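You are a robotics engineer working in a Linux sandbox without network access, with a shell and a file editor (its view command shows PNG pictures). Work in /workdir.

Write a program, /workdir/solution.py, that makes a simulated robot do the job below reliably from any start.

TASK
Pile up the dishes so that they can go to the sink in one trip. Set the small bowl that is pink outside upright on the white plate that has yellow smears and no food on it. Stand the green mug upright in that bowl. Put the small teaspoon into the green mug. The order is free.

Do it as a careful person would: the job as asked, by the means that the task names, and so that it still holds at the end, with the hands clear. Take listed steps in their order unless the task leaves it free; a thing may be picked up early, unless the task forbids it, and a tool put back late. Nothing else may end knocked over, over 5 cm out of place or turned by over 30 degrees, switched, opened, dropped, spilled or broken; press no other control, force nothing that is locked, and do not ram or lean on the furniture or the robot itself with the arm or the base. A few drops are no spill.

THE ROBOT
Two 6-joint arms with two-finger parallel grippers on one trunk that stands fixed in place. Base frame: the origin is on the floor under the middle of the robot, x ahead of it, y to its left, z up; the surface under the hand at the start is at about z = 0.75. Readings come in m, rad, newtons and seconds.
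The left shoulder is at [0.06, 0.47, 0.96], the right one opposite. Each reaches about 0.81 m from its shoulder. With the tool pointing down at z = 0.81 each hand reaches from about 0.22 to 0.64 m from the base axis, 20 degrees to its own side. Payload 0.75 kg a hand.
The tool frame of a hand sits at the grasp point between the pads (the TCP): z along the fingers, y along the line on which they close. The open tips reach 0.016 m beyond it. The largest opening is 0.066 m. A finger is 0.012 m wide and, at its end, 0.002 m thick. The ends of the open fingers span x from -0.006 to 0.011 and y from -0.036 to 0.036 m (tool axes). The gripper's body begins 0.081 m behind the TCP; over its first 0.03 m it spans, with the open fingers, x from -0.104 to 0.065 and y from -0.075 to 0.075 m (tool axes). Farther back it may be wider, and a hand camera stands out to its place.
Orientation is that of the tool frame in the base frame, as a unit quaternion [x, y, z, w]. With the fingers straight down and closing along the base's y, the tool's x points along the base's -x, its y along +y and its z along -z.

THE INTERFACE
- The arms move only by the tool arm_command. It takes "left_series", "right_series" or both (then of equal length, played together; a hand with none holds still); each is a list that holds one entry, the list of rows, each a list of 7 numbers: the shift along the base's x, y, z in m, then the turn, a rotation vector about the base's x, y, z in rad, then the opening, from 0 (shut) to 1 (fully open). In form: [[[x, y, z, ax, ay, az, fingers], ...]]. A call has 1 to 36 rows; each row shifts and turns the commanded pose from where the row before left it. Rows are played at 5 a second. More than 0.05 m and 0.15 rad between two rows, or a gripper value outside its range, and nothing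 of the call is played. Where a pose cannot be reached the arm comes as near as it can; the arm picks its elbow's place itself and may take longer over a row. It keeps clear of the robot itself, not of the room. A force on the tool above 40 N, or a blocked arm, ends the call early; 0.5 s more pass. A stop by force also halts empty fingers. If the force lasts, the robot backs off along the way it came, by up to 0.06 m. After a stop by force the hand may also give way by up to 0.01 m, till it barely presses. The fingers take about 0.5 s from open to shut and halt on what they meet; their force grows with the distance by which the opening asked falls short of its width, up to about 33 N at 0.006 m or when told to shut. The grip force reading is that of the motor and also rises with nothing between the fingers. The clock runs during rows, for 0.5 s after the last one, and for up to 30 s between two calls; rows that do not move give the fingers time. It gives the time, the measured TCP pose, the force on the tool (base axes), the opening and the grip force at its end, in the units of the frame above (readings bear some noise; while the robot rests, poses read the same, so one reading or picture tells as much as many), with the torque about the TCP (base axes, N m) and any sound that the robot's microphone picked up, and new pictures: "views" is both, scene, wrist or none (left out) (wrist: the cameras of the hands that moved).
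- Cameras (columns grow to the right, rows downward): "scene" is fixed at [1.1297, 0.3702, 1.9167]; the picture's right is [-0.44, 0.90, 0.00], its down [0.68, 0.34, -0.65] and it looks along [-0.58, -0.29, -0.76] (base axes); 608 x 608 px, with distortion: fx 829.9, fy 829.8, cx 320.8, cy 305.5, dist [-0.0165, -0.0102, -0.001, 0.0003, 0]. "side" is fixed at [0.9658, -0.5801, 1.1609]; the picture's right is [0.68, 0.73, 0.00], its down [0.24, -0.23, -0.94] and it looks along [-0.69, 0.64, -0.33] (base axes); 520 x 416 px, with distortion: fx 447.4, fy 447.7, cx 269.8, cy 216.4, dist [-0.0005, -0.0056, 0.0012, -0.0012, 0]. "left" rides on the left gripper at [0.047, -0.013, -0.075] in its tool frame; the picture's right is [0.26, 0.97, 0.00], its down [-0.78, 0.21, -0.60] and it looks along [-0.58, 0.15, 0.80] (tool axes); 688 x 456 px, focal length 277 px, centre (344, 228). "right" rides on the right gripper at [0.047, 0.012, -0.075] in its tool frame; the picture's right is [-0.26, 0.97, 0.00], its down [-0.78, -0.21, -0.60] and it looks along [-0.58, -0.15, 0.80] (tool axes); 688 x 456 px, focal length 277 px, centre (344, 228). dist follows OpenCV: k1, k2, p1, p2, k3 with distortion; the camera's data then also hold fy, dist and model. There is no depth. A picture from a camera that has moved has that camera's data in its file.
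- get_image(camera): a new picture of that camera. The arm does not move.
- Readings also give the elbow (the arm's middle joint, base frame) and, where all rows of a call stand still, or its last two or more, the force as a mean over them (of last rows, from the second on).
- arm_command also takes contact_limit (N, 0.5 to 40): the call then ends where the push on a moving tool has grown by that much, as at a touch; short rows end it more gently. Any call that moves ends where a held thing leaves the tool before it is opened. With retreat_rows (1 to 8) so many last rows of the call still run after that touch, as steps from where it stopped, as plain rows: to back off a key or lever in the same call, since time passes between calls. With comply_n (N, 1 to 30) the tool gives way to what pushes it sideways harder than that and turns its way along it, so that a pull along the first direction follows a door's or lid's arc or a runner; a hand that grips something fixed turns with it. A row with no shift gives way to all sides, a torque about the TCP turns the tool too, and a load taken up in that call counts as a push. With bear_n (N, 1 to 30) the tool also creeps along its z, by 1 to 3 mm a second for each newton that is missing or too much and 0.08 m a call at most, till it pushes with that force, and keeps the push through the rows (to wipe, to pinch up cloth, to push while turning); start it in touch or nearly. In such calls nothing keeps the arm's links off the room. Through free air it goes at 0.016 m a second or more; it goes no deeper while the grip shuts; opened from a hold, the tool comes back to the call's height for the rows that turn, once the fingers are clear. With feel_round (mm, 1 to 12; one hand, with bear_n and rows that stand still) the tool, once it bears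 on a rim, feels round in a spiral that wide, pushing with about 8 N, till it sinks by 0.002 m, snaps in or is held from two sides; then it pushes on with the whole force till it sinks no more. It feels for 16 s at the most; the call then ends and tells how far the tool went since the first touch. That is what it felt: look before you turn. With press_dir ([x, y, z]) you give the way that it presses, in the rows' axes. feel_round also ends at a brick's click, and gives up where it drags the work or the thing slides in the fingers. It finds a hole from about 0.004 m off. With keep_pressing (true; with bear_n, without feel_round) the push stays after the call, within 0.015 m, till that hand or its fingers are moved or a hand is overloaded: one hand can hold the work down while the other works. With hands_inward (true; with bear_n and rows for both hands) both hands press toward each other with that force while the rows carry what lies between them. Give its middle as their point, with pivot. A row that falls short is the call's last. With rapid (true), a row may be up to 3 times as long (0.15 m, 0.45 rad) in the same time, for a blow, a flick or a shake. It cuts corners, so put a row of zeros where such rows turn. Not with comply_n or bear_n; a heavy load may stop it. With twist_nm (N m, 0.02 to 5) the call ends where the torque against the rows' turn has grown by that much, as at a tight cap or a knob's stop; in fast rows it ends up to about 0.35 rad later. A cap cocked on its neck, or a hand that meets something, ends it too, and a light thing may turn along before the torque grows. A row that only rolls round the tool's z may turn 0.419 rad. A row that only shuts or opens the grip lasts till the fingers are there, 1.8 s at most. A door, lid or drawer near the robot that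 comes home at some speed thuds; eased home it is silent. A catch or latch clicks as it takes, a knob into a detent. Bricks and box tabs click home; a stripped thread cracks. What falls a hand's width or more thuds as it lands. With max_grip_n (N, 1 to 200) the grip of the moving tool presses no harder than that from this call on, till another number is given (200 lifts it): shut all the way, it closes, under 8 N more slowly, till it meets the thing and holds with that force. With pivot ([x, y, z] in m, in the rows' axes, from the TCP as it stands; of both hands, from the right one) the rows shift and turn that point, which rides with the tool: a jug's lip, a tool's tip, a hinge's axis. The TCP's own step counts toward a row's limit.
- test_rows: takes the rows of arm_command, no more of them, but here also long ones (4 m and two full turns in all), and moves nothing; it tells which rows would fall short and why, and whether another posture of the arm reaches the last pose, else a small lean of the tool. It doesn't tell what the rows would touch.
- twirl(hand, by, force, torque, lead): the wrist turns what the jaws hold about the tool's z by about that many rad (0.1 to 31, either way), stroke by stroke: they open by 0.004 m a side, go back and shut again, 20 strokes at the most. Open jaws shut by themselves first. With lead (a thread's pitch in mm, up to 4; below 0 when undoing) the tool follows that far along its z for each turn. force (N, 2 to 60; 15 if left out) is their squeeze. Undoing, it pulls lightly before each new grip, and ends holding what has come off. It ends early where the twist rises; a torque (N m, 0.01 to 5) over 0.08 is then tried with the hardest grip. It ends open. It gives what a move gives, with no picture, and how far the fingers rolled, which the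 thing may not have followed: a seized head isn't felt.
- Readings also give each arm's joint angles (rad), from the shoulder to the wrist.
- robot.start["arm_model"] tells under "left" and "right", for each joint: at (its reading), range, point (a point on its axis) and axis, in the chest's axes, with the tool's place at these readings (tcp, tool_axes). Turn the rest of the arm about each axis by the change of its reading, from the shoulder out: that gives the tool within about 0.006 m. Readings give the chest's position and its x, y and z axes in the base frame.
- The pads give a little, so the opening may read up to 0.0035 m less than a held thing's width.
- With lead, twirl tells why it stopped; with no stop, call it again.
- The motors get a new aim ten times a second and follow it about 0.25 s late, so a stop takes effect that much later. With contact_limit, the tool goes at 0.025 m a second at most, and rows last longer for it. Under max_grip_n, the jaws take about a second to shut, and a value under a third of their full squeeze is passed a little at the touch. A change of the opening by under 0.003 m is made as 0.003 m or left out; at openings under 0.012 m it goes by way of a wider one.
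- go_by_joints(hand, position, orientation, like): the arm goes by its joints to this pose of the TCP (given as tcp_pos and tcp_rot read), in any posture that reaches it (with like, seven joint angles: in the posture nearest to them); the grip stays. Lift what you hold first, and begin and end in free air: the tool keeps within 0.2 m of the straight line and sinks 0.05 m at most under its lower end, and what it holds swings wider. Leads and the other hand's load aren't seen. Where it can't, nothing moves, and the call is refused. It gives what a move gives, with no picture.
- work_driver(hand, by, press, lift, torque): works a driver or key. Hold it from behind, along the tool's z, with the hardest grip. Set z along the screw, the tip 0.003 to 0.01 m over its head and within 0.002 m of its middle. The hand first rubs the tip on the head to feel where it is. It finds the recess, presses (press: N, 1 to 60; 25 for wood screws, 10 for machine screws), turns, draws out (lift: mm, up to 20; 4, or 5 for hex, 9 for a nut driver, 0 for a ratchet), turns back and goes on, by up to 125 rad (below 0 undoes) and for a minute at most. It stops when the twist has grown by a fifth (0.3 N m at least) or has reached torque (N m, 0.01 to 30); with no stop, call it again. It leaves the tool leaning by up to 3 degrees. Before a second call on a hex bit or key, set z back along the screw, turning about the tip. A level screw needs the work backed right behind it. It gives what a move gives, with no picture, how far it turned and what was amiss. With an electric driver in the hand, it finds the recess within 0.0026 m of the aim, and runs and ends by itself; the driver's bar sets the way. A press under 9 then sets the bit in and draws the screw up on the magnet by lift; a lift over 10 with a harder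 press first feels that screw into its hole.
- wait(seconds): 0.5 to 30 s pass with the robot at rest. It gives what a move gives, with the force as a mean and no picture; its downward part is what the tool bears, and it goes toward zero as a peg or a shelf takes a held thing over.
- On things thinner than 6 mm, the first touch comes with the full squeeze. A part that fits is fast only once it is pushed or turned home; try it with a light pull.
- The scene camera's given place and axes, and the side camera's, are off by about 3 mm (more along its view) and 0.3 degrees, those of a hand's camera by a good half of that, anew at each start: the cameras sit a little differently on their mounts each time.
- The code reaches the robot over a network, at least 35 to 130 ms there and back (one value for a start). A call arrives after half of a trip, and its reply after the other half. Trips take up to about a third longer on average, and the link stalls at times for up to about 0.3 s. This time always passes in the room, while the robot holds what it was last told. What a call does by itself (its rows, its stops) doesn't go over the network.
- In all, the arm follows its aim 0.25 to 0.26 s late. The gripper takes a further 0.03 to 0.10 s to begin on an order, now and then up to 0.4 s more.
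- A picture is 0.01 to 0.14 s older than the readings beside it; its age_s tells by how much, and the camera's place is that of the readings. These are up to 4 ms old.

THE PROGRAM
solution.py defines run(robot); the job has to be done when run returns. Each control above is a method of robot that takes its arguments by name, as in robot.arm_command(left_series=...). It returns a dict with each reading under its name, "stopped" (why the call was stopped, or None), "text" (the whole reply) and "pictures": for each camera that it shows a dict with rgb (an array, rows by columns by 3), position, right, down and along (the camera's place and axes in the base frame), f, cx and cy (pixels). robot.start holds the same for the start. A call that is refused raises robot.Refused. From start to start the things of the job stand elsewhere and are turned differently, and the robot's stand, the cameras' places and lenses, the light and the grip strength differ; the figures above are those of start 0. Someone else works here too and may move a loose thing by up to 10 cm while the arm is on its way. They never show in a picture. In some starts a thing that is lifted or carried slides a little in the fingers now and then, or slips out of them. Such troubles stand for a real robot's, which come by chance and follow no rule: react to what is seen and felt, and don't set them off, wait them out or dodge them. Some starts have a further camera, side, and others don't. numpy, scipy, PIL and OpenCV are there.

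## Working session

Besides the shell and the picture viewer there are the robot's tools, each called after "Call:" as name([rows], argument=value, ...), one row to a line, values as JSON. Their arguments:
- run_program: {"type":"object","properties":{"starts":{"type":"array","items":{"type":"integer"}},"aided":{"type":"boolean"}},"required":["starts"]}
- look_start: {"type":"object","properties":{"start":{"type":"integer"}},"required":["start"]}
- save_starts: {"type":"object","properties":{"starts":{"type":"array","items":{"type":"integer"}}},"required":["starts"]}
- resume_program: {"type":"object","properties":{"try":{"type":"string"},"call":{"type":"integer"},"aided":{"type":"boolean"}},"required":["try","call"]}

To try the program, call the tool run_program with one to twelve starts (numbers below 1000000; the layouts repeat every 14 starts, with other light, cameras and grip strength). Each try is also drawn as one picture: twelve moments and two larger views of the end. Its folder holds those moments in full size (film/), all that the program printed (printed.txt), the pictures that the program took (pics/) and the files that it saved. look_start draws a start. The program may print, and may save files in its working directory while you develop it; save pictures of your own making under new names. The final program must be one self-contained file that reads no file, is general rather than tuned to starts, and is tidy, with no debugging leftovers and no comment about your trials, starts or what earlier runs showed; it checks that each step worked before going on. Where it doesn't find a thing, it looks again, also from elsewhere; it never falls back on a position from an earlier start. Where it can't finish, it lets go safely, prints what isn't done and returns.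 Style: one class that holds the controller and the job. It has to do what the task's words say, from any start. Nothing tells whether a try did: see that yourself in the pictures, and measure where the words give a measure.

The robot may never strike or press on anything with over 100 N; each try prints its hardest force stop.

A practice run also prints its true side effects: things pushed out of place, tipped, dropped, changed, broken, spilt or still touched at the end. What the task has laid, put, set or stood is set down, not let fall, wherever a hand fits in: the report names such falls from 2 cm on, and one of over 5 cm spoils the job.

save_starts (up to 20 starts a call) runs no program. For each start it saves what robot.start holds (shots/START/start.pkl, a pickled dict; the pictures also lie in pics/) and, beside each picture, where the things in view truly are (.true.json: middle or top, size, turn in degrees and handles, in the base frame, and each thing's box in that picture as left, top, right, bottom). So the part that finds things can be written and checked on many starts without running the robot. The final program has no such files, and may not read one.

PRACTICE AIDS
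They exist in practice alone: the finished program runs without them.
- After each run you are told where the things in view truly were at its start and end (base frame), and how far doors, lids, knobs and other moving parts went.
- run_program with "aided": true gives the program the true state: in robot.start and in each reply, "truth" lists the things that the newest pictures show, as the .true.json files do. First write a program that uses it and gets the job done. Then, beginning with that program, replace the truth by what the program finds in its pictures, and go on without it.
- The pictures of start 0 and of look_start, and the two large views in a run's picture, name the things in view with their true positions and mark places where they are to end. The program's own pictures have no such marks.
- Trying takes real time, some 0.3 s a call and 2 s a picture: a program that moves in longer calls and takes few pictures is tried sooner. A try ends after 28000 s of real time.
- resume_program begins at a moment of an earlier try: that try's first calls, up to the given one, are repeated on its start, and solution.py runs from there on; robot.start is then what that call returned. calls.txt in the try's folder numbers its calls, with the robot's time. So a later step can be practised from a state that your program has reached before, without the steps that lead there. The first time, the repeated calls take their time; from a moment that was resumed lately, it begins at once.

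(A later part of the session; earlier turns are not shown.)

```bash
cd /workdir && cat src/b_vision.py
```

```text
# -------------------------------------------------------------------- vision

def project(view, points, camera=None):
    """Pixel columns and rows of base points; far outside for points behind."""
    camera = view.camera if camera is None else camera
    local = (points - camera[..., None, :3, 3]) @ camera[..., :3, :3]
    depth = np.maximum(local[..., 2], 1e-4)
    x, y = local[..., 0] / depth, local[..., 1] / depth
    if view.dist is not None:
        k1, k2, p1, p2, k3 = view.dist
        r2 = np.minimum(x * x + y * y, 2.0)
        k = 1 + r2 * (k1 + r2 * (k2 + r2 * k3))
        x, y = (x * k + 2 * p1 * x * y + p2 * (r2 + 2 * x * x),
                y * k + p1 * (r2 + 2 * y * y) + 2 * p2 * x * y)
    return np.stack([view.fx * x + view.cx - 0.5, view.fy * y + view.cy - 0.5], -1)


def pixel_index(view, pixels):
    """Nearest rows and columns; what lies outside falls on the hidden border."""
    rows, columns = view.clear.shape
    return (np.clip(pixels[..., 1] + 0.5, 0, rows - 1).astype(np.intp),
            np.clip(pixels[..., 0] + 0.5, 0, columns - 1).astype(np.intp))


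def disc(radius):
    return cv2.getStructuringElement(cv2.MORPH_ELLIPSE, (2 * radius + 1,) * 2)


def make_view(picture, cast=None, on_hand=False):
    """A picture with its camera, as colour maps relative to the table's own colour."""
    axes = np.array([picture['right'], picture['down'], picture['along']], float).T
    view = SimpleNamespace(
        camera=pose(picture['position'], Rotation.from_matrix(axes).as_matrix()),
        fx=picture['f'], fy=picture.get('fy', picture['f']), cx=picture['cx'], cy=picture['cy'],
        dist=picture.get('dist'), on_hand=on_hand, votes={})
    rgb = cv2.GaussianBlur(np.asarray(picture['rgb'], np.float32), (0, 0), 0.6)
    view.clear = np.zeros(rgb.shape[:2], bool)
    view.clear[2:-2, 2:-2] = True

    index = pixel_index(view, project(view, grid(np.arange(0.24, 0.8, 0.01), np.arange(-0.4, 0.4, 0.01), [TABLE])))
    table = rgb[index][view.clear[index]]
    if len(table) < 200:
        table = rgb.reshape(-1, 3)[::29]
    bright = table.mean(1)
    table = table[bright >= 0.55 * np.percentile(bright, 90)]
    view.cast = np.median(table / (table.mean(1, keepdims=True) + 1e-3), 0) if cast is None else cast
    red, green, blue = cv2.split(rgb / (view.cast * max(np.median(table.mean(1)), 20.0)).astype(np.float32))

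    total = red + green + blue + 0.25
    view.light = (red + green + blue) / 3
    view.maps = {'dark': -0.4 * np.log(total / 3),
                 'pink': np.clip(np.minimum(red + blue - 2 * green, 2 * (red - green)) / total, 0, 1),
                 'green': np.clip((green - np.maximum(red, blue)) / total, 0, 1),
                 'yellow': (np.minimum(red, green) - blue) / total,
                 'brown': np.minimum(red - green, green - blue) / total,
                 'teal': (np.minimum(green, blue) - red) / total}
    view.painted = {'pink': view.maps['pink'] > 0.08, 'green': view.maps['green'] > 0.06}
    black = (view.light < 0.3) & ~view.painted['pink'] & ~view.painted['green']
    if on_hand:
        # The fingers reach no higher into the picture than this.
        black[:int(view.cy - 0.34 * view.fy)] = False
    black = cv2.morphologyEx(black.astype(np.uint8), cv2.MORPH_OPEN, disc(3))
    _, labels, sizes, _ = cv2.connectedComponentsWithStats(black)
    robot = sizes[:, cv2.CC_STAT_AREA] > 4000
    robot[labels[~view.clear]], robot[0] = True, False
    view.clear &= cv2.dilate(robot[labels].astype(np.uint8), disc(3)) == 0
    view.open_to = {'pink': view.clear & ~view.painted['green'], 'green': view.clear & ~view.painted['pink']}
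    view.open_to['dark'] = view.open_to['pink'] & view.open_to['green']
    return view


def without(view, hidden):
    """A copy of a view in which these pixels count for nothing."""
    open_to = {colour: mask & ~hidden for colour, mask in view.open_to.items()}
    return SimpleNamespace(**{**vars(view), 'open_to': open_to})


def behind(view, things, margin=2):
    """The view without the pixels that these round things cover."""
    for name, frame in things.items():
        view = without(view, silhouette(view, name, frame, margin))
    return view


def within_bowl(view, frame):
    """The view without the bowl's own wall, which hides the foot of what stands in it."""
    opening = covered(view, placed(frame, rim_points('bowl', 40) * (0.9, 0.9, 1)))
    return without(view, silhouette(view, 'bowl', frame, 2) & ~opening)


def edge_votes(view, colour, slack):
    """Per direction (16) and pixel: does the colour rise that way within `slack` pixels?"""
    if (colour, slack) not in view.votes:
        across = cv2.Sobel(view.maps[colour], cv2.CV_32F, 1, 0) / 4
        down = cv2.Sobel(view.maps[colour], cv2.CV_32F, 0, 1) / 4
        size = np.hypot(across, down) + 1e-6
        low, high = (0.03, 0.09) if colour == 'dark' else (0.012, 0.035)
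        strength = np.clip((size - low) / (high - low), 0, 1) * view.clear
        layers = []
        for angle in circle(16):
            agreement = (across * np.float32(np.cos(angle)) + down * np.float32(np.sin(angle))) / size
            layer = strength * np.clip((agreement - 0.85) / 0.1, 0, 1)
            layers.append(cv2.dilate((255 * layer).astype(np.uint8), disc(slack)))
        view.votes[colour, slack] = np.stack(layers)
    return view.votes[colour, slack]


def rim_points(name, count):
    return ROUND[name].ring * heading(circle(count)) + ROUND[name].rim * UP


def outward(pixels):
    """Normals of a projected rim that is seen from its open side."""
    along = np.roll(pixels, -1, -2) - np.roll(pixels, 1, -2)
    return unit(np.stack([-along[..., 1], along[..., 0]], -1))


def wall_points(name, count):
    """Points on the coloured outside, and their normals."""
    height, radius = ROUND[name].wall.T
    around = heading(circle(count))[:, None]
    normals = unit(around - np.gradient(radius, height)[:, None] * UP)
    return (radius[:, None] * around + height[:, None] * UP).reshape(-1, 3), normals.reshape(-1, 3)


def end_for_end(name, frames, camera):
    """The turn that lets the mug's pale bottom stand in for its opening where the camera faces that end."""
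    height = ((camera[..., :3, 3] - frames[..., :3, 3]) * frames[..., :3, 2]).sum(-1)[..., None, None]
    return np.where(height < ROUND[name].height / 2, MUG_FLIP, np.eye(4)) if name == 'mug' else np.eye(4)


def rim_votes(view, name, frames, slack, camera, count):
    """For points round a rim: whether its edge shows there, whether they are in sight, and their pixels."""
    shape = ROUND[name]
    pixels = project(view, placed(frames, rim_points(name, count)), camera)
    normals, index = outward(pixels), pixel_index(view, pixels)
    direction = np.round(np.arctan2(normals[..., 1], normals[..., 0]) * 8 / np.pi).astype(np.intp) % 16
    layers = edge_votes(view, shape.colour, slack)
    votes = layers[(direction, *index)]
    if name == 'cup':
        votes = np.maximum(votes, layers[((direction + 8) % 16, *index)])
    return votes / 255, view.open_to[shape.colour][index], pixels


def evidence(view, name, frames, slack, camera=None, count=32):
    """How well a view bears out a round thing at these poses: about 0.5 and more
    where it is, 0 where it is out of sight, below 0 where it is not."""
    shape = ROUND[name]
    camera = view.camera if camera is None else camera
    frames = frames @ end_for_end(name, frames, camera)
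    open_to = view.open_to[shape.colour]
    eye = np.einsum('...ji,...j->...i', frames[..., :3, :3], camera[..., :3, 3] - frames[..., :3, 3])
    sees_inside = eye[..., 2] > shape.rim
    votes, in_sight, _ = rim_votes(view, name, frames, slack, camera, count)
    score = sees_inside * (in_sight * (votes - 0.3)).mean(-1)
    if shape.wall is None:
        return score

    painted = view.painted[shape.colour]
    index = pixel_index(view, project(view, placed(frames, rim_points(name, 12) * (0.8, 0.8, 1)), camera))
    score = score - sees_inside * painted[index].mean(-1)
    points, normals = wall_points(name, count // 2)
    facing = np.maximum((unit(eye[..., None, :] - points) * normals).sum(-1) - 0.2, 0)
    index = pixel_index(view, project(view, placed(frames, points), camera))
    agreed = (facing * open_to[index] * (2 * painted[index] - 1)).sum(-1)
    return score + 0.6 * agreed / (facing.sum(-1) + 0.01 * len(points))


def outline(view, name, frame, camera, count=96):
    """Points of a thing that show as edges, and the way in which its colour rises there."""
    shape, flip = ROUND[name], end_for_end(name, frame, camera)
    frame, points = frame @ flip, rim_points(name, count)
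    normals = outward(project(view, placed(frame, points), camera))
    if (camera[:3, 3] - frame[:3, 3]) @ frame[:3, 2] < shape.rim:
        points, normals = points[:0], normals[:0]
    if shape.wall is None:
        return points, normals
    wall = wall_points(name, 60)[0]
    pixels = np.clip(project(view, placed(frame, wall), camera), -1e4, 1e4).astype(np.float32)
    hull = cv2.convexHull(pixels, returnPoints=False)[:, 0]
    points, normals = [points], [normals]
    for first, second in zip(hull, np.roll(hull, -1)):
        along = pixels[second] - pixels[first]
        if min(wall[first, 2], wall[second, 2]) < shape.wall[-1, 0]:
            pieces = int(np.linalg.norm(wall[second] - wall[first]) / 0.004) + 1
            points.append(wall[first] + (np.arange(pieces)[:, None] + 0.5) / pieces * (wall[second] - wall[first]))
            normals.append(np.tile(unit(np.array([-along[1], along[0]])), (pieces, 1)))
    return placed(flip, np.concatenate(points)), np.concatenate(normals)


def edge_offsets(view, colour, pixels, normals, reach):
    """How far along the normals the real edges lie, in pixels, with weights."""
    steps = np.arange(-reach - 1, reach + 1.01, 0.25)
    line = np.clip(pixels[:, None] + steps[:, None] * normals[:, None], -9, 9999)
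    profile = map_coordinates(view.maps[colour], [line[..., 1], line[..., 0]], order=1)
    rise, steps = profile[:, 8:] - profile[:, :-8], steps[4:-4]
    best = (np.minimum(rise, 0.1) * np.exp(-0.5 * (steps / reach) ** 2) + rise).argmax(1)
    each = np.arange(len(pixels))
    usable = view.open_to[colour][pixel_index(view, line[each, best + 4])] & (best > 0) & (best < len(steps) - 1)
    return steps[best], usable * np.clip((rise[each, best] - 0.015) / 0.05, 0, 1)


def fit_outlines(sightings, start, information, reaches=(7, 5, 4, 3, 2, 2)):
    """Robust least squares on the things' edges; gives the unknowns and their covariance.

    sightings(x) lists (view, name, thing's pose, camera's pose) for the unknowns
    x, which have a prior of zero with the given information matrix.
    """
    x = np.array(start, float)
    for reach in reaches:
        seen = sightings(x)
        outlines = [outline(*sighting) for sighting in seen]

        def drawn(changed):
            return [project(view, placed(frame, points), camera)
                    for (view, _, frame, camera), (points, _) in zip(changed, outlines)]

        pixels = drawn(seen)
        found = [edge_offsets(view, ROUND[name].colour, at, normals, reach)
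                 for (view, name, _, _), at, (_, normals) in zip(seen, pixels, outlines)]
        offsets, weights = (np.concatenate(part) for part in zip(*found))
        pixels, normals = np.concatenate(pixels), np.concatenate([normals for _, normals in outlines])
        slopes = np.array([((np.concatenate(drawn(sightings(x + change))) - pixels) * normals).sum(1) / 1e-5
                           for change in 1e-5 * np.eye(len(x))]).T * (weights > 0)[:, None]
        step = np.zeros(len(x))
        for spread in np.array([1.0, 0.8, 0.6, 0.6, 0.6]) * reach:
            trust = 0.15 * weights / (1 + ((offsets - slopes @ step) / spread) ** 2) ** 2
            total = slopes.T @ (slopes * trust[:, None]) + information
            step = np.linalg.solve(total, slopes.T @ (trust * offsets) - information @ x)
        x += step
    return x, np.linalg.inv(total)


def peaks(frames, scores, least, distance, most=6):
    """The best scoring poses that lie at least `distance` apart."""
    found, scores = [], scores.copy()
    while len(found) < most and scores.max() >= least:
        best = scores.argmax()
        found.append((frames[best], scores[best]))
        scores[apart(frames, frames[best]) < distance] = -np.inf
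    return found


def best_poses(view, name, frames, step):
    """Those of the poses, about `step` apart, that a view bears out best."""
    distance = np.linalg.norm(view.camera[:3, 3] - frames[:, :3, 3].mean(0) - ROUND[name].rim * UP)
    slack = int(np.clip(np.round(0.75 * step * view.fx / distance), 2, 7))
    scores = [evidence(view, name, part, slack) for part in np.array_split(frames, len(frames) // 4000 + 1)]
    return peaks(frames, np.concatenate(scores), 0.15, ROUND[name].radius)


def refined(view, name, frame, freedom):
    """A pose fitted to one view, within the given spreads, and its evidence."""
    change, _ = fit_outlines(lambda x: [(view, name, nudged(frame, x), view.camera)], np.zeros(6),
                             np.diag(1 / np.square(freedom)), (5, 3, 2))
    frame = nudged(frame, change)
    return frame, evidence(view, name, frame, 2, count=80)


def plate_marks(view, frame):
    """How yellow a plate's smears are, and what share of its well is covered by food."""
    spots = grid(*[np.arange(-0.085, 0.086, 0.003)] * 2)
    radius = np.linalg.norm(spots, axis=1)
    points = np.c_[spots, np.interp(radius, (0.05, 0.07), (0.008, 0.025))]
    index = pixel_index(view, project(view, placed(frame, points)))
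    shown = view.open_to['dark'][index] & (view.maps['teal'][index] < 0.04)
    yellow = view.maps['yellow'][index][shown & (radius < 0.085)]
    brown = view.maps['brown'][index][shown & (radius < 0.055)]
    if len(yellow) < 1200 or len(brown) < 400:
        return 0.0, 0.0
    return np.percentile(yellow, 90) - np.percentile(yellow, 30), np.mean(brown > 0.05)


def covered(view, points, margin=0):
    """The pixels within the hull of these points."""
    pixels = project(view, points)
    mask = np.zeros(view.clear.shape, np.uint8)
    if np.abs(pixels).max() < 2e4:
        cv2.fillConvexPoly(mask, cv2.convexHull(np.round(pixels).astype(np.int32)), 1)
    return cv2.dilate(mask, disc(margin)) > 0


def silhouette(view, name, frame, margin=0):
    """The pixels that a round thing covers, without any handle."""
    shape = ROUND[name]
    points = rim_points(name, 40) * (shape.radius / shape.ring, shape.radius / shape.ring, 1)
    points = np.r_[points, points * (1, 1, 0.5) if shape.wall is None else wall_points(name, 40)[0]]
    return covered(view, placed(frame, points), margin)


def handle_evidence(view, frame):
    """For each of 72 turns of the mug about its axis, how well a view shows the handle there."""
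    points = placed(frame @ pose(rotation=about('z', circle(72))), np.insert(HANDLE, 1, 0.0, axis=1))
    index = pixel_index(view, project(view, points))
    slack = int(np.clip(0.003 * view.fx / np.linalg.norm(view.camera[:3, 3] - points[0, 0]), 1, 8))
    telling = view.open_to['green'] & ~silhouette(view, 'mug', frame, 2 * slack)
    green = cv2.dilate((view.painted['green'] & telling).astype(np.uint8), disc(slack))
    return (telling[index] * (2.0 * green[index] - 1)).mean(-1)


def spoon_points(along, across, margin=0.0):
    """Points of the spoon: `across` runs from -1 to 1 over its width plus a margin."""
    along, across = grid(along, across).T
    half = np.interp(along, SPOON[:, 0], SPOON[:, 1]) + margin
    return np.c_[along, across * half, np.interp(along, SPOON[:, 0], SPOON[:, 2])]


def spoon_evidence(view, frames, grain, slack=0, head_only=False):
    """How well a view shows glinting metal against a plain ground at these poses (up to 1).

    `grain` is the number of pixels over which a sharp edge changes.
    """
    shade = view.maps['dark']
    if ('metal', grain, slack) not in view.votes:
        view.votes['metal', grain, slack] = (cv2.dilate(shade, disc(slack)),
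                                             cv2.morphologyEx(shade, cv2.MORPH_GRADIENT, disc(grain)))
    darkest, glint = view.votes['metal', grain, slack]

    def at(points):
        return pixel_index(view, project(view, placed(frames, points)))

    ring = SPOON_HEAD + 0.031 * heading(circle(12))
    ground = at(ring if head_only else np.r_[spoon_points(np.arange(-0.07, 0.071, 0.014), (-1, 1), 0.010),
                                             spoon_points((-0.080, 0.079), (-1, 0, 1))])
    level = np.median(shade[ground], -1)[..., None]

    def odd(values):
        return np.clip((np.abs(values - level) - 0.05) / 0.11, 0, 1)

    def metal(index):
        shown = view.open_to['dark'][index]
        return (odd(darkest[index]) * shown).mean(-1) * np.clip(glint[index] * shown / 0.12, 0, 1).mean(-1)

    clutter = np.where(view.open_to['dark'][ground], odd(shade[ground]), 0.6).mean(-1)
    head = metal(at(spoon_points(np.arange(0.032, 0.068, 0.008), (-0.75, 0, 0.75))))
    if head_only:
        return head - 1.3 * clutter
    return np.sqrt(head * metal(at(spoon_points(np.arange(-0.067, 0.026, 0.005), (-0.5, 0.5))))) - 1.3 * clutter


def find_spoons(view, area):
    """Spoon-like poses on the table within an area, with their evidence, best first."""
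    head = pose(-SPOON_HEAD * (1, 0, 0))
    spots = on_level(area, 0.006)
    distance = np.linalg.norm(view.camera[:3, 3] - spots[:, :3, 3].mean(0))
    grain = int(np.clip(np.round(0.0025 * view.fx / distance), 2, 6))
    found = []
    for spot, _ in peaks(spots, spoon_evidence(view, spots @ head, grain, 1, head_only=True), 0.1, 0.02, most=10):
        moves = grid(*[(-0.005, 0.0, 0.005)] * 2, [0.0], [0.0], [0.0], circle(90))
        frames = nudged(spot, moves) @ head
        frame = frames[spoon_evidence(view, frames, grain, grain).argmax()]
        for step in (0.002, 0.001):
            moves = grid(*[np.arange(-2, 3) * step] * 2, [0.0], [0.0], [0.0], np.arange(-2, 3) * step * 15)
            scores = spoon_evidence(view, nudged(frame, moves), grain)
            frame = nudged(frame, moves[np.argsort(scores)[-6:]].mean(0))
        found.append((frame, scores.max()))
    return sorted(found, key=lambda item: -item[1])


def edges_along(view, pixels, along, slack):
    """The votes for edges that run the given way at these pixels: those that darken to one side, and to the other."""
    direction = np.round(np.arctan2(along[..., 0], -along[..., 1]) * 8 / np.pi).astype(np.intp) % 8
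    layers, index = edge_votes(view, 'dark', slack), pixel_index(view, pixels)
    return layers[(direction, *index)] / 255, layers[(direction + 8, *index)] / 255


def spoon_edges(view, frames, slack):
    """For the spoon at these poses, the pixels of its outline that show as a sharp edge, and those in sight."""
    corners = np.r_[SPOON, SPOON[-2::-1] * (1, -1, 1)]
    way = np.r_[0.0, np.cumsum(np.linalg.norm(np.diff(corners, axis=0), axis=1))]
    points = np.stack([np.interp(np.arange(0, way[-1], 0.003), way, values) for values in corners.T], -1)
    pixels = project(view, placed(frames, points))
    along = np.roll(pixels, -1, -2) - np.roll(pixels, 1, -2)
    lengths = np.linalg.norm(along, axis=-1).clip(0, 30) / 2 * view.open_to['dark'][pixel_index(view, pixels)]
    return (lengths * np.maximum(*edges_along(view, pixels, along, slack))).sum(-1), lengths.sum(-1)


def searched(score, start, covariance):
    """The best scoring values within a prior, found by ever narrower sampling round the best so far."""
    random, root = np.random.default_rng(0), np.linalg.cholesky(covariance)
    best = np.zeros((1, len(start)))
    for scale, slack, count in ((1.3, 7, 2400), (0.5, 4, 900), (0.3, 4, 500), (0.17, 2, 400), (0.09, 2, 400)):
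        steps = scale * random.standard_normal((count, len(start)))
        tries = np.r_[best, best[random.integers(len(best), size=count)] + steps]
        best = tries[np.argsort(0.005 * np.square(tries).sum(1) - score(start + tries @ root.T, slack))[:16]]
    return start + root @ best[:4].mean(0)


def best_pose(score, frames, spreads):
    """The best scoring of the poses frames(x), for unknowns x with these spreads."""
    prior = np.diag(np.square(spreads))
    return frames(searched(lambda x, slack: score(frames(x), slack), np.zeros(len(spreads)), prior))


def joint_evidence(views, name, frames, slack):
    """The evidence of several views, in which a hand's close view counts double."""
    return sum(2 * evidence(view, name, frames, slack) if view.on_hand else evidence(view, name, frames, slack // 2)
               for view in views)


def rocked(views, name, frame, prior):
    """The pose that the views bear out best, of a dish that is shifted and turned about its middle within a prior."""
    def frames(changes):
        return nudged(middle_of(name, frame), changes) @ pose(-ROUND[name].height / 2 * UP)

    return frames(searched(lambda x, slack: joint_evidence(views, name, frames(x), slack), np.zeros(6), prior))


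def fitted_spoon(view, frame, spreads):
    """The spoon's pose near a guess, either way round, in a close view, or None if its outline does not show."""
    def score(frames, slack):
        shown, in_sight = spoon_edges(view, frames, slack)
        return (shown - 0.5 * in_sight) / 400

    guesses = frame @ pose(rotation=about('z', circle(2)))
    fits = [best_pose(score, lambda x: guess @ stepped(x), spreads) for guess in guesses]
    frame = max(fits, key=lambda fit: score(fit, 2))
    shown, in_sight = spoon_edges(view, frame, 2)
    return frame if shown > max(0.7 * in_sight, 180) else None


def spoon_contrast(view, change, frames, slack=0):
    """How much of a spoon's length stands out at these poses as a narrow strip in a map of change (up to 1)."""
    along = np.arange(-0.068, 0.0681, 0.004)
    head = np.interp(along, (0.02, 0.035), (0, 1))
    pixels = project(view, placed(frames, spoon_points(along, (0, 1)) - 0.003 * np.repeat(head, 2)[:, None] * UP))
    middle, side = pixels[..., ::2, :], pixels[..., 1::2, :]
    span = middle[..., -1:, :] - middle[..., :1, :]
    normal = unit(span) @ np.array([[0.0, 1.0], [-1.0, 0.0]])
    scale = view.fx / np.linalg.norm(frames[..., None, :3, 3] - view.camera[:3, 3], axis=-1)
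    half = np.maximum(np.abs(((side - middle) * normal).sum(-1)), (0.001 + 0.004 * head) * scale) + 3 + slack

    def at(picture, way):
        return map_coordinates(picture, np.moveaxis(middle + way * half[..., None] * normal, -1, 0)[::-1], order=1)

    on = at(cv2.dilate(change, disc(slack + 1)), 0)
    strip = np.clip((on - np.maximum(at(change, -1), at(change, 1))) / 0.12, 0, 1)
    length = np.linalg.norm(span, axis=-1) / (scale * np.ptp(along))
    return np.average(length * strip - 0.4 * np.clip(1 - on / 0.1, 0, 1), -1, 1 + 2 * head)


def side_on(view, frames):
    """1 where a camera sees a thing from the side, along its y, and 0 where it sees it from the front."""
    return np.abs((unit((view.camera[:3, 3] - frames[..., :3, 3]) * (1, 1, 0)) * frames[..., :3, 1]).sum(-1))


def swung_spoon(view, backdrop, tool, guess):
    """The pose of the hanging spoon if it has clearly swung in the fingers, else None.
    `backdrop` is an earlier view of the same camera."""
    change = np.abs(view.maps['dark'] - backdrop.maps['dark']).clip(0, 0.3)
    along = (placed(tool, 0.012 * UP[None])[0] - guess[:3, 3]) @ guess[:3, 0]
    pinch = pose((along, 0.0, np.interp(along, SPOON[:, 0], SPOON[:, 2])))

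    def fit(swing):
        spreads = np.array([0.005, 0.004, 0.004, 0.15, swing, 0.03])
        most = 2.5 * spreads
        frame = best_pose(lambda frames, slack: spoon_contrast(view, change, frames, (slack - 1) // 2),
                          lambda x: guess @ pinch @ stepped(np.clip(x, -most, most)) @ np.linalg.inv(pinch), spreads)
        return frame, spoon_contrast(view, change, frame)

    frame, score = fit(0.25)
    return frame if side_on(view, tool) > 0.4 and score > max(fit(0.03)[1] + 0.2, 0.35) else None


def spoon_in_mug(view, mug):
    """The pose of a spoon that, seen from above, runs as a thin strip
    from the mug's floor up across its plain inside, or None."""
    side, aside, back = grid(circle(90), np.arange(-0.018, 0.019, 0.006), (0.01, 0.025)).T
    tips = aside[:, None] * heading(side + np.pi / 2) - back[:, None] * heading(side) + ROUND['mug'].floor * UP
    rims = 0.033 * heading(side) + ROUND['mug'].height * UP
    pixels = project(view, placed(mug, tips[:, None] + np.linspace(0.4, 0.95, 24)[:, None] * (rims - tips)[:, None]))
    along = pixels[:, -1:] - pixels[:, :1]
    strips = np.minimum(*edges_along(view, pixels, along, 4)).mean(1) * (np.linalg.norm(along[:, 0], axis=1) > 25)
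    best = strips.argmax()
    if strips[best] < 0.4:
        return None
    down = unit(tips[best] - rims[best])
    across = unit(np.cross(UP, down))
    return mug @ pose(tips[best] - SPOON[-1, 0] * down, np.c_[down, across, np.cross(down, across)])


def shows(view, name, frame, slack=3):
    """Whether a view bears out a round thing at this pose, as far as it is in sight."""
    facing = frame @ end_for_end(name, frame, view.camera)
    votes, in_sight, pixels = rim_votes(view, name, facing, slack, view.camera, 120)
    lengths = in_sight * np.linalg.norm(np.roll(pixels, 1, 0) - pixels, axis=1).clip(0, 30)
    return (lengths @ votes > max(120, 0.5 * lengths.sum())
            or evidence(view, name, frame, slack, count=80) > max(0.08, 0.35 * in_sight.mean()))


def on_level(area, step):
    """Upright poses on the table that cover an area."""
    return pose(grid(np.arange(*area[0], step), np.arange(*area[1], step), [TABLE]))


def around(frame, reach):
    return [(middle - reach, middle + reach) for middle in frame[:2, 3]]


def find_round(view, name, area):
    """Poses of round things of a kind that stand in an area, with their evidence, best first."""
    rough = best_poses(view, name, on_level(area, 0.005), 0.005)
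    return sorted((refined(view, name, frame, LEVEL) for frame, _ in rough), key=lambda item: -item[1])


def find_toppled(view, name):
    """Poses of a dish that leans or lies wherever its paint shows, with their evidence, best first."""
    colour, spots = ROUND[name].colour, on_level(WORK_AREA, 0.01)
    paint = cv2.GaussianBlur(np.float32(view.painted[colour] & view.open_to[colour]), (0, 0), 15) * view.clear
    shares = paint[pixel_index(view, project(view, spots[:, :3, 3] + 0.04 * UP))]
    reach, sides, tilts = (0.03, 24, (45, 60, 75, 90)) if name == 'mug' else (0.055, 12, (15, 27, 40))
    side, tilt = grid(circle(sides), np.radians(tilts)).T
    leans = pose(0.04 * UP, turn(tilt[:, None] * heading(side))) @ pose(-ROUND[name].height / 2 * UP)
    found = []
    for spot, _ in peaks(spots, shares, 0.08, 0.09, most=3):
        frames = (on_level(around(spot, reach), 0.006)[:, None] @ leans).reshape(-1, 4, 4)
        for frame, _ in best_poses(view, name, frames, 0.006)[:1]:
            frame = rocked([view], name, frame, np.diag(np.square([0.003, 0.003, 1e-5, 0.1, 0.1, 0.1])))
            found.append((frame, evidence(view, name, frame, 2, count=80)))
    return sorted(found, key=lambda item: -item[1])


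def find_painted(view, painted, radius, height, distance):
    """Places on the table above which a body of this size and paint shows."""
    spots = on_level(WORK_AREA, radius / 2)
    body = np.concatenate([radius * heading(circle(6)) + level * UP for level in np.linspace(0, height, 4)])
    index = pixel_index(view, project(view, placed(spots, body)))
    scores = np.where(view.clear[index], 2.0 * painted[index] - 1, 0).mean(-1)
    return [frame for frame, _ in peaks(spots, scores, 0.3, distance, most=3)]


def find_clutter(view):
    """The other things on the table, as upright cylinders, and the view without the plates among them."""
    plates = [frame for frame, score in find_round(view, 'plate', WORK_AREA) if score > 0.2]
    for frame in plates:
        view = behind(view, {'plate': frame}, 5)
    cups = [frame for frame, score in find_round(view, 'cup', WORK_AREA) if score > 0.4]
    jugs = find_painted(view, (view.maps['teal'] > 0.05) & ~view.painted['green'], 0.04, 0.12, 0.15)
    trifles = find_painted(view, view.painted['pink'] & view.open_to['pink'], 0.012, 0.02, 0.08)
    kinds = ((plates, 0.1, 0.045), (cups, 0.05, 0.1), (jugs, 0.1, 0.24), (trifles, 0.05, 0.035))
    clutter = [[*frame[:2, 3], radius, TABLE + height] for frames, radius, height in kinds for frame in frames]
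    return np.reshape(clutter, (-1, 4)), view


def marks_under(view, name, frame, spots):
    """For a thing now at `frame`, how many points under it at each spot are out of sight or show a sharp edge."""
    marked = (cv2.morphologyEx(view.maps['dark'], cv2.MORPH_GRADIENT, disc(1)) > 0.14) | ~view.open_to['dark']
    marked &= ~covered(view, placed(frame, underside(name)), 5)
    points = grid(*[np.arange(-0.08, 0.081, 0.004)] * 2, [0.0])
    points = points[np.abs(points[:, 1]) < 0.04 if name == 'spoon' else np.linalg.norm(points, axis=1) < 0.08]
    return marked[pixel_index(view, project(view, placed(spots, points)))].sum(-1)


def unseen(view, points):
    """Whether points are as low as a cup's rim, at places where a cup would not be fully in the picture."""
    pixels = project(view, points)
    at_border = (pixels < 15) | (pixels > np.subtract(view.clear.shape[::-1], 15))
    return (points[..., 2] < TABLE + 0.125) & at_border.any(-1)
```

```bash
cd /workdir && cat src/c_arms.py
```

```text
# ---------------------------------------------------------------------- arms

SHOULDER = {'left': np.array([0.06, 0.47, 0.96]), 'right': np.array([0.06, -0.47, 0.96])}
UPPER_ARM, FOREARM, HAND, FULL_GAP = np.array([0.0595, 0.0, 0.3]), 0.3, 0.2, 0.066
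CAMERA = np.array([0.047, 0.0, -0.075])
MOST_STRAIN = 1.25
# Elbow angles below which friction can pass for a collision, and below which a dish cannot be lifted.
STRETCHED_ELBOW, LIFTING_ELBOW = 1.2, 0.8
PARKED = np.array([0.0, -0.55, 1.95, 0.0, 1.74, 0.0])


def forward(hand, joints):
    """Tool poses from the angles of waist, shoulder, elbow, forearm, wrist and hand."""
    waist, shoulder, elbow, roll, wrist, spin = np.moveaxis(joints, -1, 0)
    forearm = about('z', waist) @ about('y', shoulder + elbow)
    tool = forearm @ about('z', roll) @ about('y', wrist) @ about('z', spin)
    return pose(SHOULDER[hand] + about('z', waist) @ about('y', shoulder) @ UPPER_ARM
                + FOREARM * forearm[..., 2] + HAND * tool[..., 2], tool)


def inverse(hand, tools):
    """Joint angles for tool poses, with the elbow up and the wrist bent down."""
    x, y, z = np.moveaxis(tools[..., :3, 3] - HAND * tools[..., :3, 2] - SHOULDER[hand], -1, 0)
    upper = np.linalg.norm(UPPER_ARM)
    span = np.clip(np.sqrt(x * x + y * y + z * z), 0.05, upper + FOREARM - 0.001)
    waist, slope = np.arctan2(y, x), np.arctan2(np.hypot(x, y), z)
    shoulder = (slope - np.arccos((upper ** 2 + span ** 2 - FOREARM ** 2) / (2 * upper * span))
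                - np.arctan2(UPPER_ARM[0], UPPER_ARM[2]))
    forearm = slope + np.arccos((FOREARM ** 2 + span ** 2 - upper ** 2) / (2 * FOREARM * span))
    rest = np.swapaxes(about('z', waist) @ about('y', forearm), -1, -2) @ tools[..., :3, :3]
    return np.stack([waist, shoulder, forearm - shoulder, np.arctan2(rest[..., 1, 2], rest[..., 0, 2]),
                     np.arccos(np.clip(rest[..., 2, 2], -1, 1)), np.arctan2(rest[..., 2, 1], -rest[..., 2, 0])], -1)


def wrist_reach(joints):
    """Level distance of the wrist from the shoulder."""
    shoulder, elbow = joints[..., 1], joints[..., 2]
    return UPPER_ARM[0] * np.cos(shoulder) + UPPER_ARM[2] * np.sin(shoulder) + FOREARM * np.sin(shoulder + elbow)


def strain(joints):
    """How near postures come to the arm's limits: 0 is easy, 1 is the most to be planned for."""
    waist, shoulder, elbow, roll, wrist, spin = np.moveaxis(joints, -1, 0)
    measures = ((np.abs(waist), 1.3, 1.7), (shoulder, 1.05, 1.18), (elbow, 0.8, 0.42), (np.abs(roll), 2.0, 2.7),
                (wrist, 0.6, 0.28), (wrist, 1.85, 2.05), (np.abs(spin), 2.3, 2.8), (wrist_reach(joints), 0.24, 0.17))
    return np.max([(value - easy) / (most - easy) for value, easy, most in measures], 0).clip(0)


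def stretch(joints):
    """0 for a bent arm, 1 and more for one so straight that it is clumsy and its friction reads as a large force."""
    return np.maximum(1.0 - joints[..., 2], 0.0) / 0.4


def lead(joints, sliding):
    """How far the motors' aim lies beyond the joints, against sag and against
    friction in the way (-1 to 1) in which each joint last slid."""
    reach = wrist_reach(joints)
    beyond = np.array([0.004, 0.002, 0.005, 0.003, 0.003, 0.003]) * sliding
    beyond[..., 1] += reach * (0.028 * sliding[..., 1] - 0.05)
    return beyond


def paced(hand, path, speed):
    """A joint path cut into steps of up to `speed` metres that begin and end gently."""
    steps = np.maximum(np.linalg.norm(np.diff(forward(hand, path)[:, :3, 3], axis=0), axis=1),
                       0.25 * np.abs(np.diff(path, axis=0)).max(1))
    way = np.r_[0.0, np.cumsum(steps * (1 + stretch(path[1:]) ** 2))]
    time = np.linspace(0, 1, int(1.5 * way[-1] / speed) + 3)
    return np.stack([np.interp(way[-1] * time ** 2 * (3 - 2 * time), way, joint) for joint in path.T], -1)


def stair(hand, path):
    """A joint path as legs on which shoulder and elbow first rise together and then sink together.
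    In a stretched arm their friction reads as a large force only while they slide opposite ways."""
    if path[0, 2] < LIFTING_ELBOW - 0.08:
        return [path]
    last = np.argmax(np.r_[np.abs(path[:-1, 2] - path[0, 2]) > 0.2, True])
    first_part = path[np.r_[0, :last + 1]]
    top = first_part.copy()
    top[:, 1:3] = top[:, 1:3].min(0)
    top[0, 1:3] -= 0.04
    tools, turns = forward(hand, top), forward(hand, first_part)[:, :3, :3]
    top = inverse(hand, pose(tools[:, :3, 3] + HAND * (turns[..., 2] - tools[:, :3, 2]), turns))
    return [np.r_[path[:1], top[:1]], top[:2], np.r_[top[1:], path[last:]]]


def straight(start, goal, count=12):
    """Poses on the straight way from one pose to another."""
    change = np.r_[goal[:3, 3] - start[:3, 3], turn_between(start, goal)]
    return nudged(start, np.linspace(0, 1, count)[:, None] * change)


# ------------------------------------------------------------ room and grasps

# The hand as points of the tool frame: its body with camera and wrist, and its fingers.
BODY = np.r_[grid(np.linspace(-0.104, 0.065, 5), np.linspace(-0.075, 0.075, 5), [-0.081]),
             grid((-0.104, 0.075), (-0.075, 0.075), [-0.115]), grid([0.06], (-0.03, 0.03), [-0.062]),
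             grid((-0.05, 0.05), (-0.05, 0.05), [-0.2])]
FINGERS = np.r_[grid((-0.007, 0.007), (-0.025, 0.025), [0.016]), grid((-0.013, 0.013), (-0.036, 0.036), [-0.02]),
                grid((-0.02, 0.02), (-0.05, 0.05), [-0.055])]
TIPS = grid((-0.004, 0.004), (-0.5, 0.5), [0.016])
# Obstacles are upright cylinders: x, y, radius and height of the top.
TABLE_TOP = np.array([[0.0, 0.0, 9.0, TABLE]])
# The robot's own mast, and the platform on which its arms stand, with its straight edge at x = 0.2.
OWN_BODY = np.array([[0.0, 0.0, 0.07, 2.0], [-50.0, 0.0, 50.2, 0.85]])
SUPPORT = {'bowl': 'plate', 'mug': 'bowl', 'spoon': 'mug'}
# The mug's handle reaches over the bowl's rim, so the mug stands off the bowl's middle.
MUG_SEAT = pose((-0.0112, 0.0, 0.0))
MOST_MOVES = 12
HOLDING_GAP = 0.0007
# Places along the spoon at which it can be pinched, and how unsafe each is.
SPOON_PINCHES = ((-0.05, -0.041, -0.033, -0.024, -0.005, 0.045), (3.0, 1.5, 0.0, 0.7, 1.0, 5.0))
WIDEST_HOLD = {'bowl': 0.018, 'mug': 0.018, 'spoon': 0.034}
HOVER = {'bowl': 0.05, 'mug': 0.05, 'spoon': 0.028}
SIDE_ON_WEIGHT = {'bowl': 0.0, 'mug': 1.5, 'spoon': 3.0}
SLIDE = {'bowl': 0.005, 'mug': 0.011}
OPEN_GAP = {'bowl': 0.05, 'mug': 0.042, 'spoon': 0.042}


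def cylinders(name, frame):
    """A thing as obstacles."""
    if name == 'spoon':
        parts = np.array([[along, 0.0, 0.014, 0.012] for along in (-0.06, -0.03, 0.0, 0.03, 0.058)])
    else:
        handle = [[0.06, 0.0, 0.088, 0.018]] if name == 'mug' else []
        parts = np.array([[0.0, 0.0, ROUND[name].height, ROUND[name].radius], *handle])
    tops = placed(frame, parts[:, :3])
    return np.c_[tops[:, :2], parts[:, 3], tops[:, 2]]


def underside(name):
    """Points of a thing that meet an obstacle first."""
    if name == 'spoon':
        return spoon_points(SPOON[:, 0], (-1, 1))
    wall = wall_points(name, 14)[0].reshape(14, -1, 3)[:, ::3].reshape(-1, 3)
    return np.r_[wall, np.insert(HANDLE[3:], 1, 0.0, axis=1)] if name == 'mug' else wall


def gaps(points, obstacles):
    """How far points lie beside and above each obstacle."""
    beside = np.hypot(points[..., None, 0] - obstacles[:, 0], points[..., None, 1] - obstacles[:, 1]) - obstacles[:, 2]
    return beside, points[..., None, 2] - obstacles[:, 3]


def clearance(points, obstacles):
    """The least gap between each set of points and the obstacles."""
    return np.maximum(*gaps(points, obstacles)).min((-2, -1))


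def rise_over(points, obstacles, margin):
    """How far each set of points has to rise to clear the obstacles by a margin."""
    beside, above = gaps(points, obstacles)
    return np.where(beside < margin, margin - above, 0.0).max((-2, -1)).clip(0)


def ramped(rises, positions, slope=1.5):
    """Rises along a way, begun and ended early enough to be taken at a slope."""
    way = np.r_[0.0, np.cumsum(np.linalg.norm(np.diff(positions, axis=0), axis=1))]
    return (rises - slope * np.abs(way[:, None] - way)).max(1)


def grasps(name):
    """Ways to pinch a thing: tool poses in its frame before and after the fingers shut, and what each costs."""
    down = pose(rotation=about('y', np.pi))
    if name == 'spoon':
        # The light spoon turns into line with pads that come at it askew.
        along, skew, pitch, flip = grid(SPOON_PINCHES[0], np.radians(np.arange(-60, 61, 15)),
                                        np.radians(np.arange(-45, 46, 9)), (0.0, np.pi)).T
        pinch = pose(along[:, None] * (1, 0, 0) + 0.002 * UP)
        tools = pose(rotation=about('y', pitch) @ about('z', flip)) @ down @ pose((0.0, 0.0, -0.016))
        risks = ((pitch / 0.8) ** 2 + (skew / 0.45) ** 2 * np.where(along > -0.02, 3, 1) + (skew / 0.88) ** 10
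                 + np.interp(along, *SPOON_PINCHES))
        return pinch @ pose(rotation=about('z', skew)) @ tools, pinch @ tools, risks
    slants = np.radians([10, 20, 30, 35, 40, 45, 50, 54, 58, 62])
    sides = circle(24) if name == 'bowl' else circle(24)[4:-3]
    side, pitch, flip = grid(sides, np.r_[0, slants, -slants], (0.0, np.pi)).T
    # The more the fingers slant along the curved wall, the less deep they can lie flat on it.
    lean, deepest = (np.radians(20), 0.014) if name == 'bowl' else (0.0, 0.02)
    depth = np.minimum(deepest, np.interp(np.degrees(np.abs(pitch)), (25, 40, 50, 55), (0.02, 0.013, 0.007, 0.005)))
    rim = pose((ROUND[name].radius - 0.002, 0.0, ROUND[name].height), about('y', lean) @ about('z', np.pi / 2))
    pinch = pose(-depth[:, None] * UP, about('y', pitch) @ about('z', flip))
    tools = pose(rotation=about('z', side)) @ rim @ pinch @ down
    return tools, tools, (pitch / 0.7) ** 2 + (pitch / 0.7) ** 8


def hangs(frames):
    """Whether a spoon at these poses has its head down."""
    return frames[..., 2, 0] < -0.5


def overlap(name, hold):
    """How far the fingertips reach down over a dish's rim."""
    return ROUND[name].height - placed(hold, TIPS * (1, 0, 1))[:, 2].mean() if name in ROUND else 0.0


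def raised(tools, distance):
    """Tool poses moved upward within the plane between the pads."""
    closing = tools[..., :3, 1]
    return shifted(tools, distance * unit(UP - closing * closing[..., 2:]))


def standing_off(tools):
    """Where the hand stands to look at what it is about to take or has let go."""
    return shifted(raised(tools, 0.03), -0.04 * tools[..., :3, 2])


def resting_poses(name, support):
    """The poses in which a thing may be left on or in its support."""
    turns = pose(support[:3, 3] + ROUND[SUPPORT[name]].floor * support[:3, 2], about('z', circle(24)))
    if name != 'spoon':
        return turns @ MUG_SEAT if name == 'mug' else turns
    leans = np.radians([-18, 18])
    head_down = pose(np.c_[0.016 * np.sign(leans), 0 * leans, 0 * leans], about('y', np.pi / 2 - leans))
    return (turns[:, None] @ head_down @ pose(-SPOON[-1] * (1, 0, 1))).reshape(-1, 4, 4)
```

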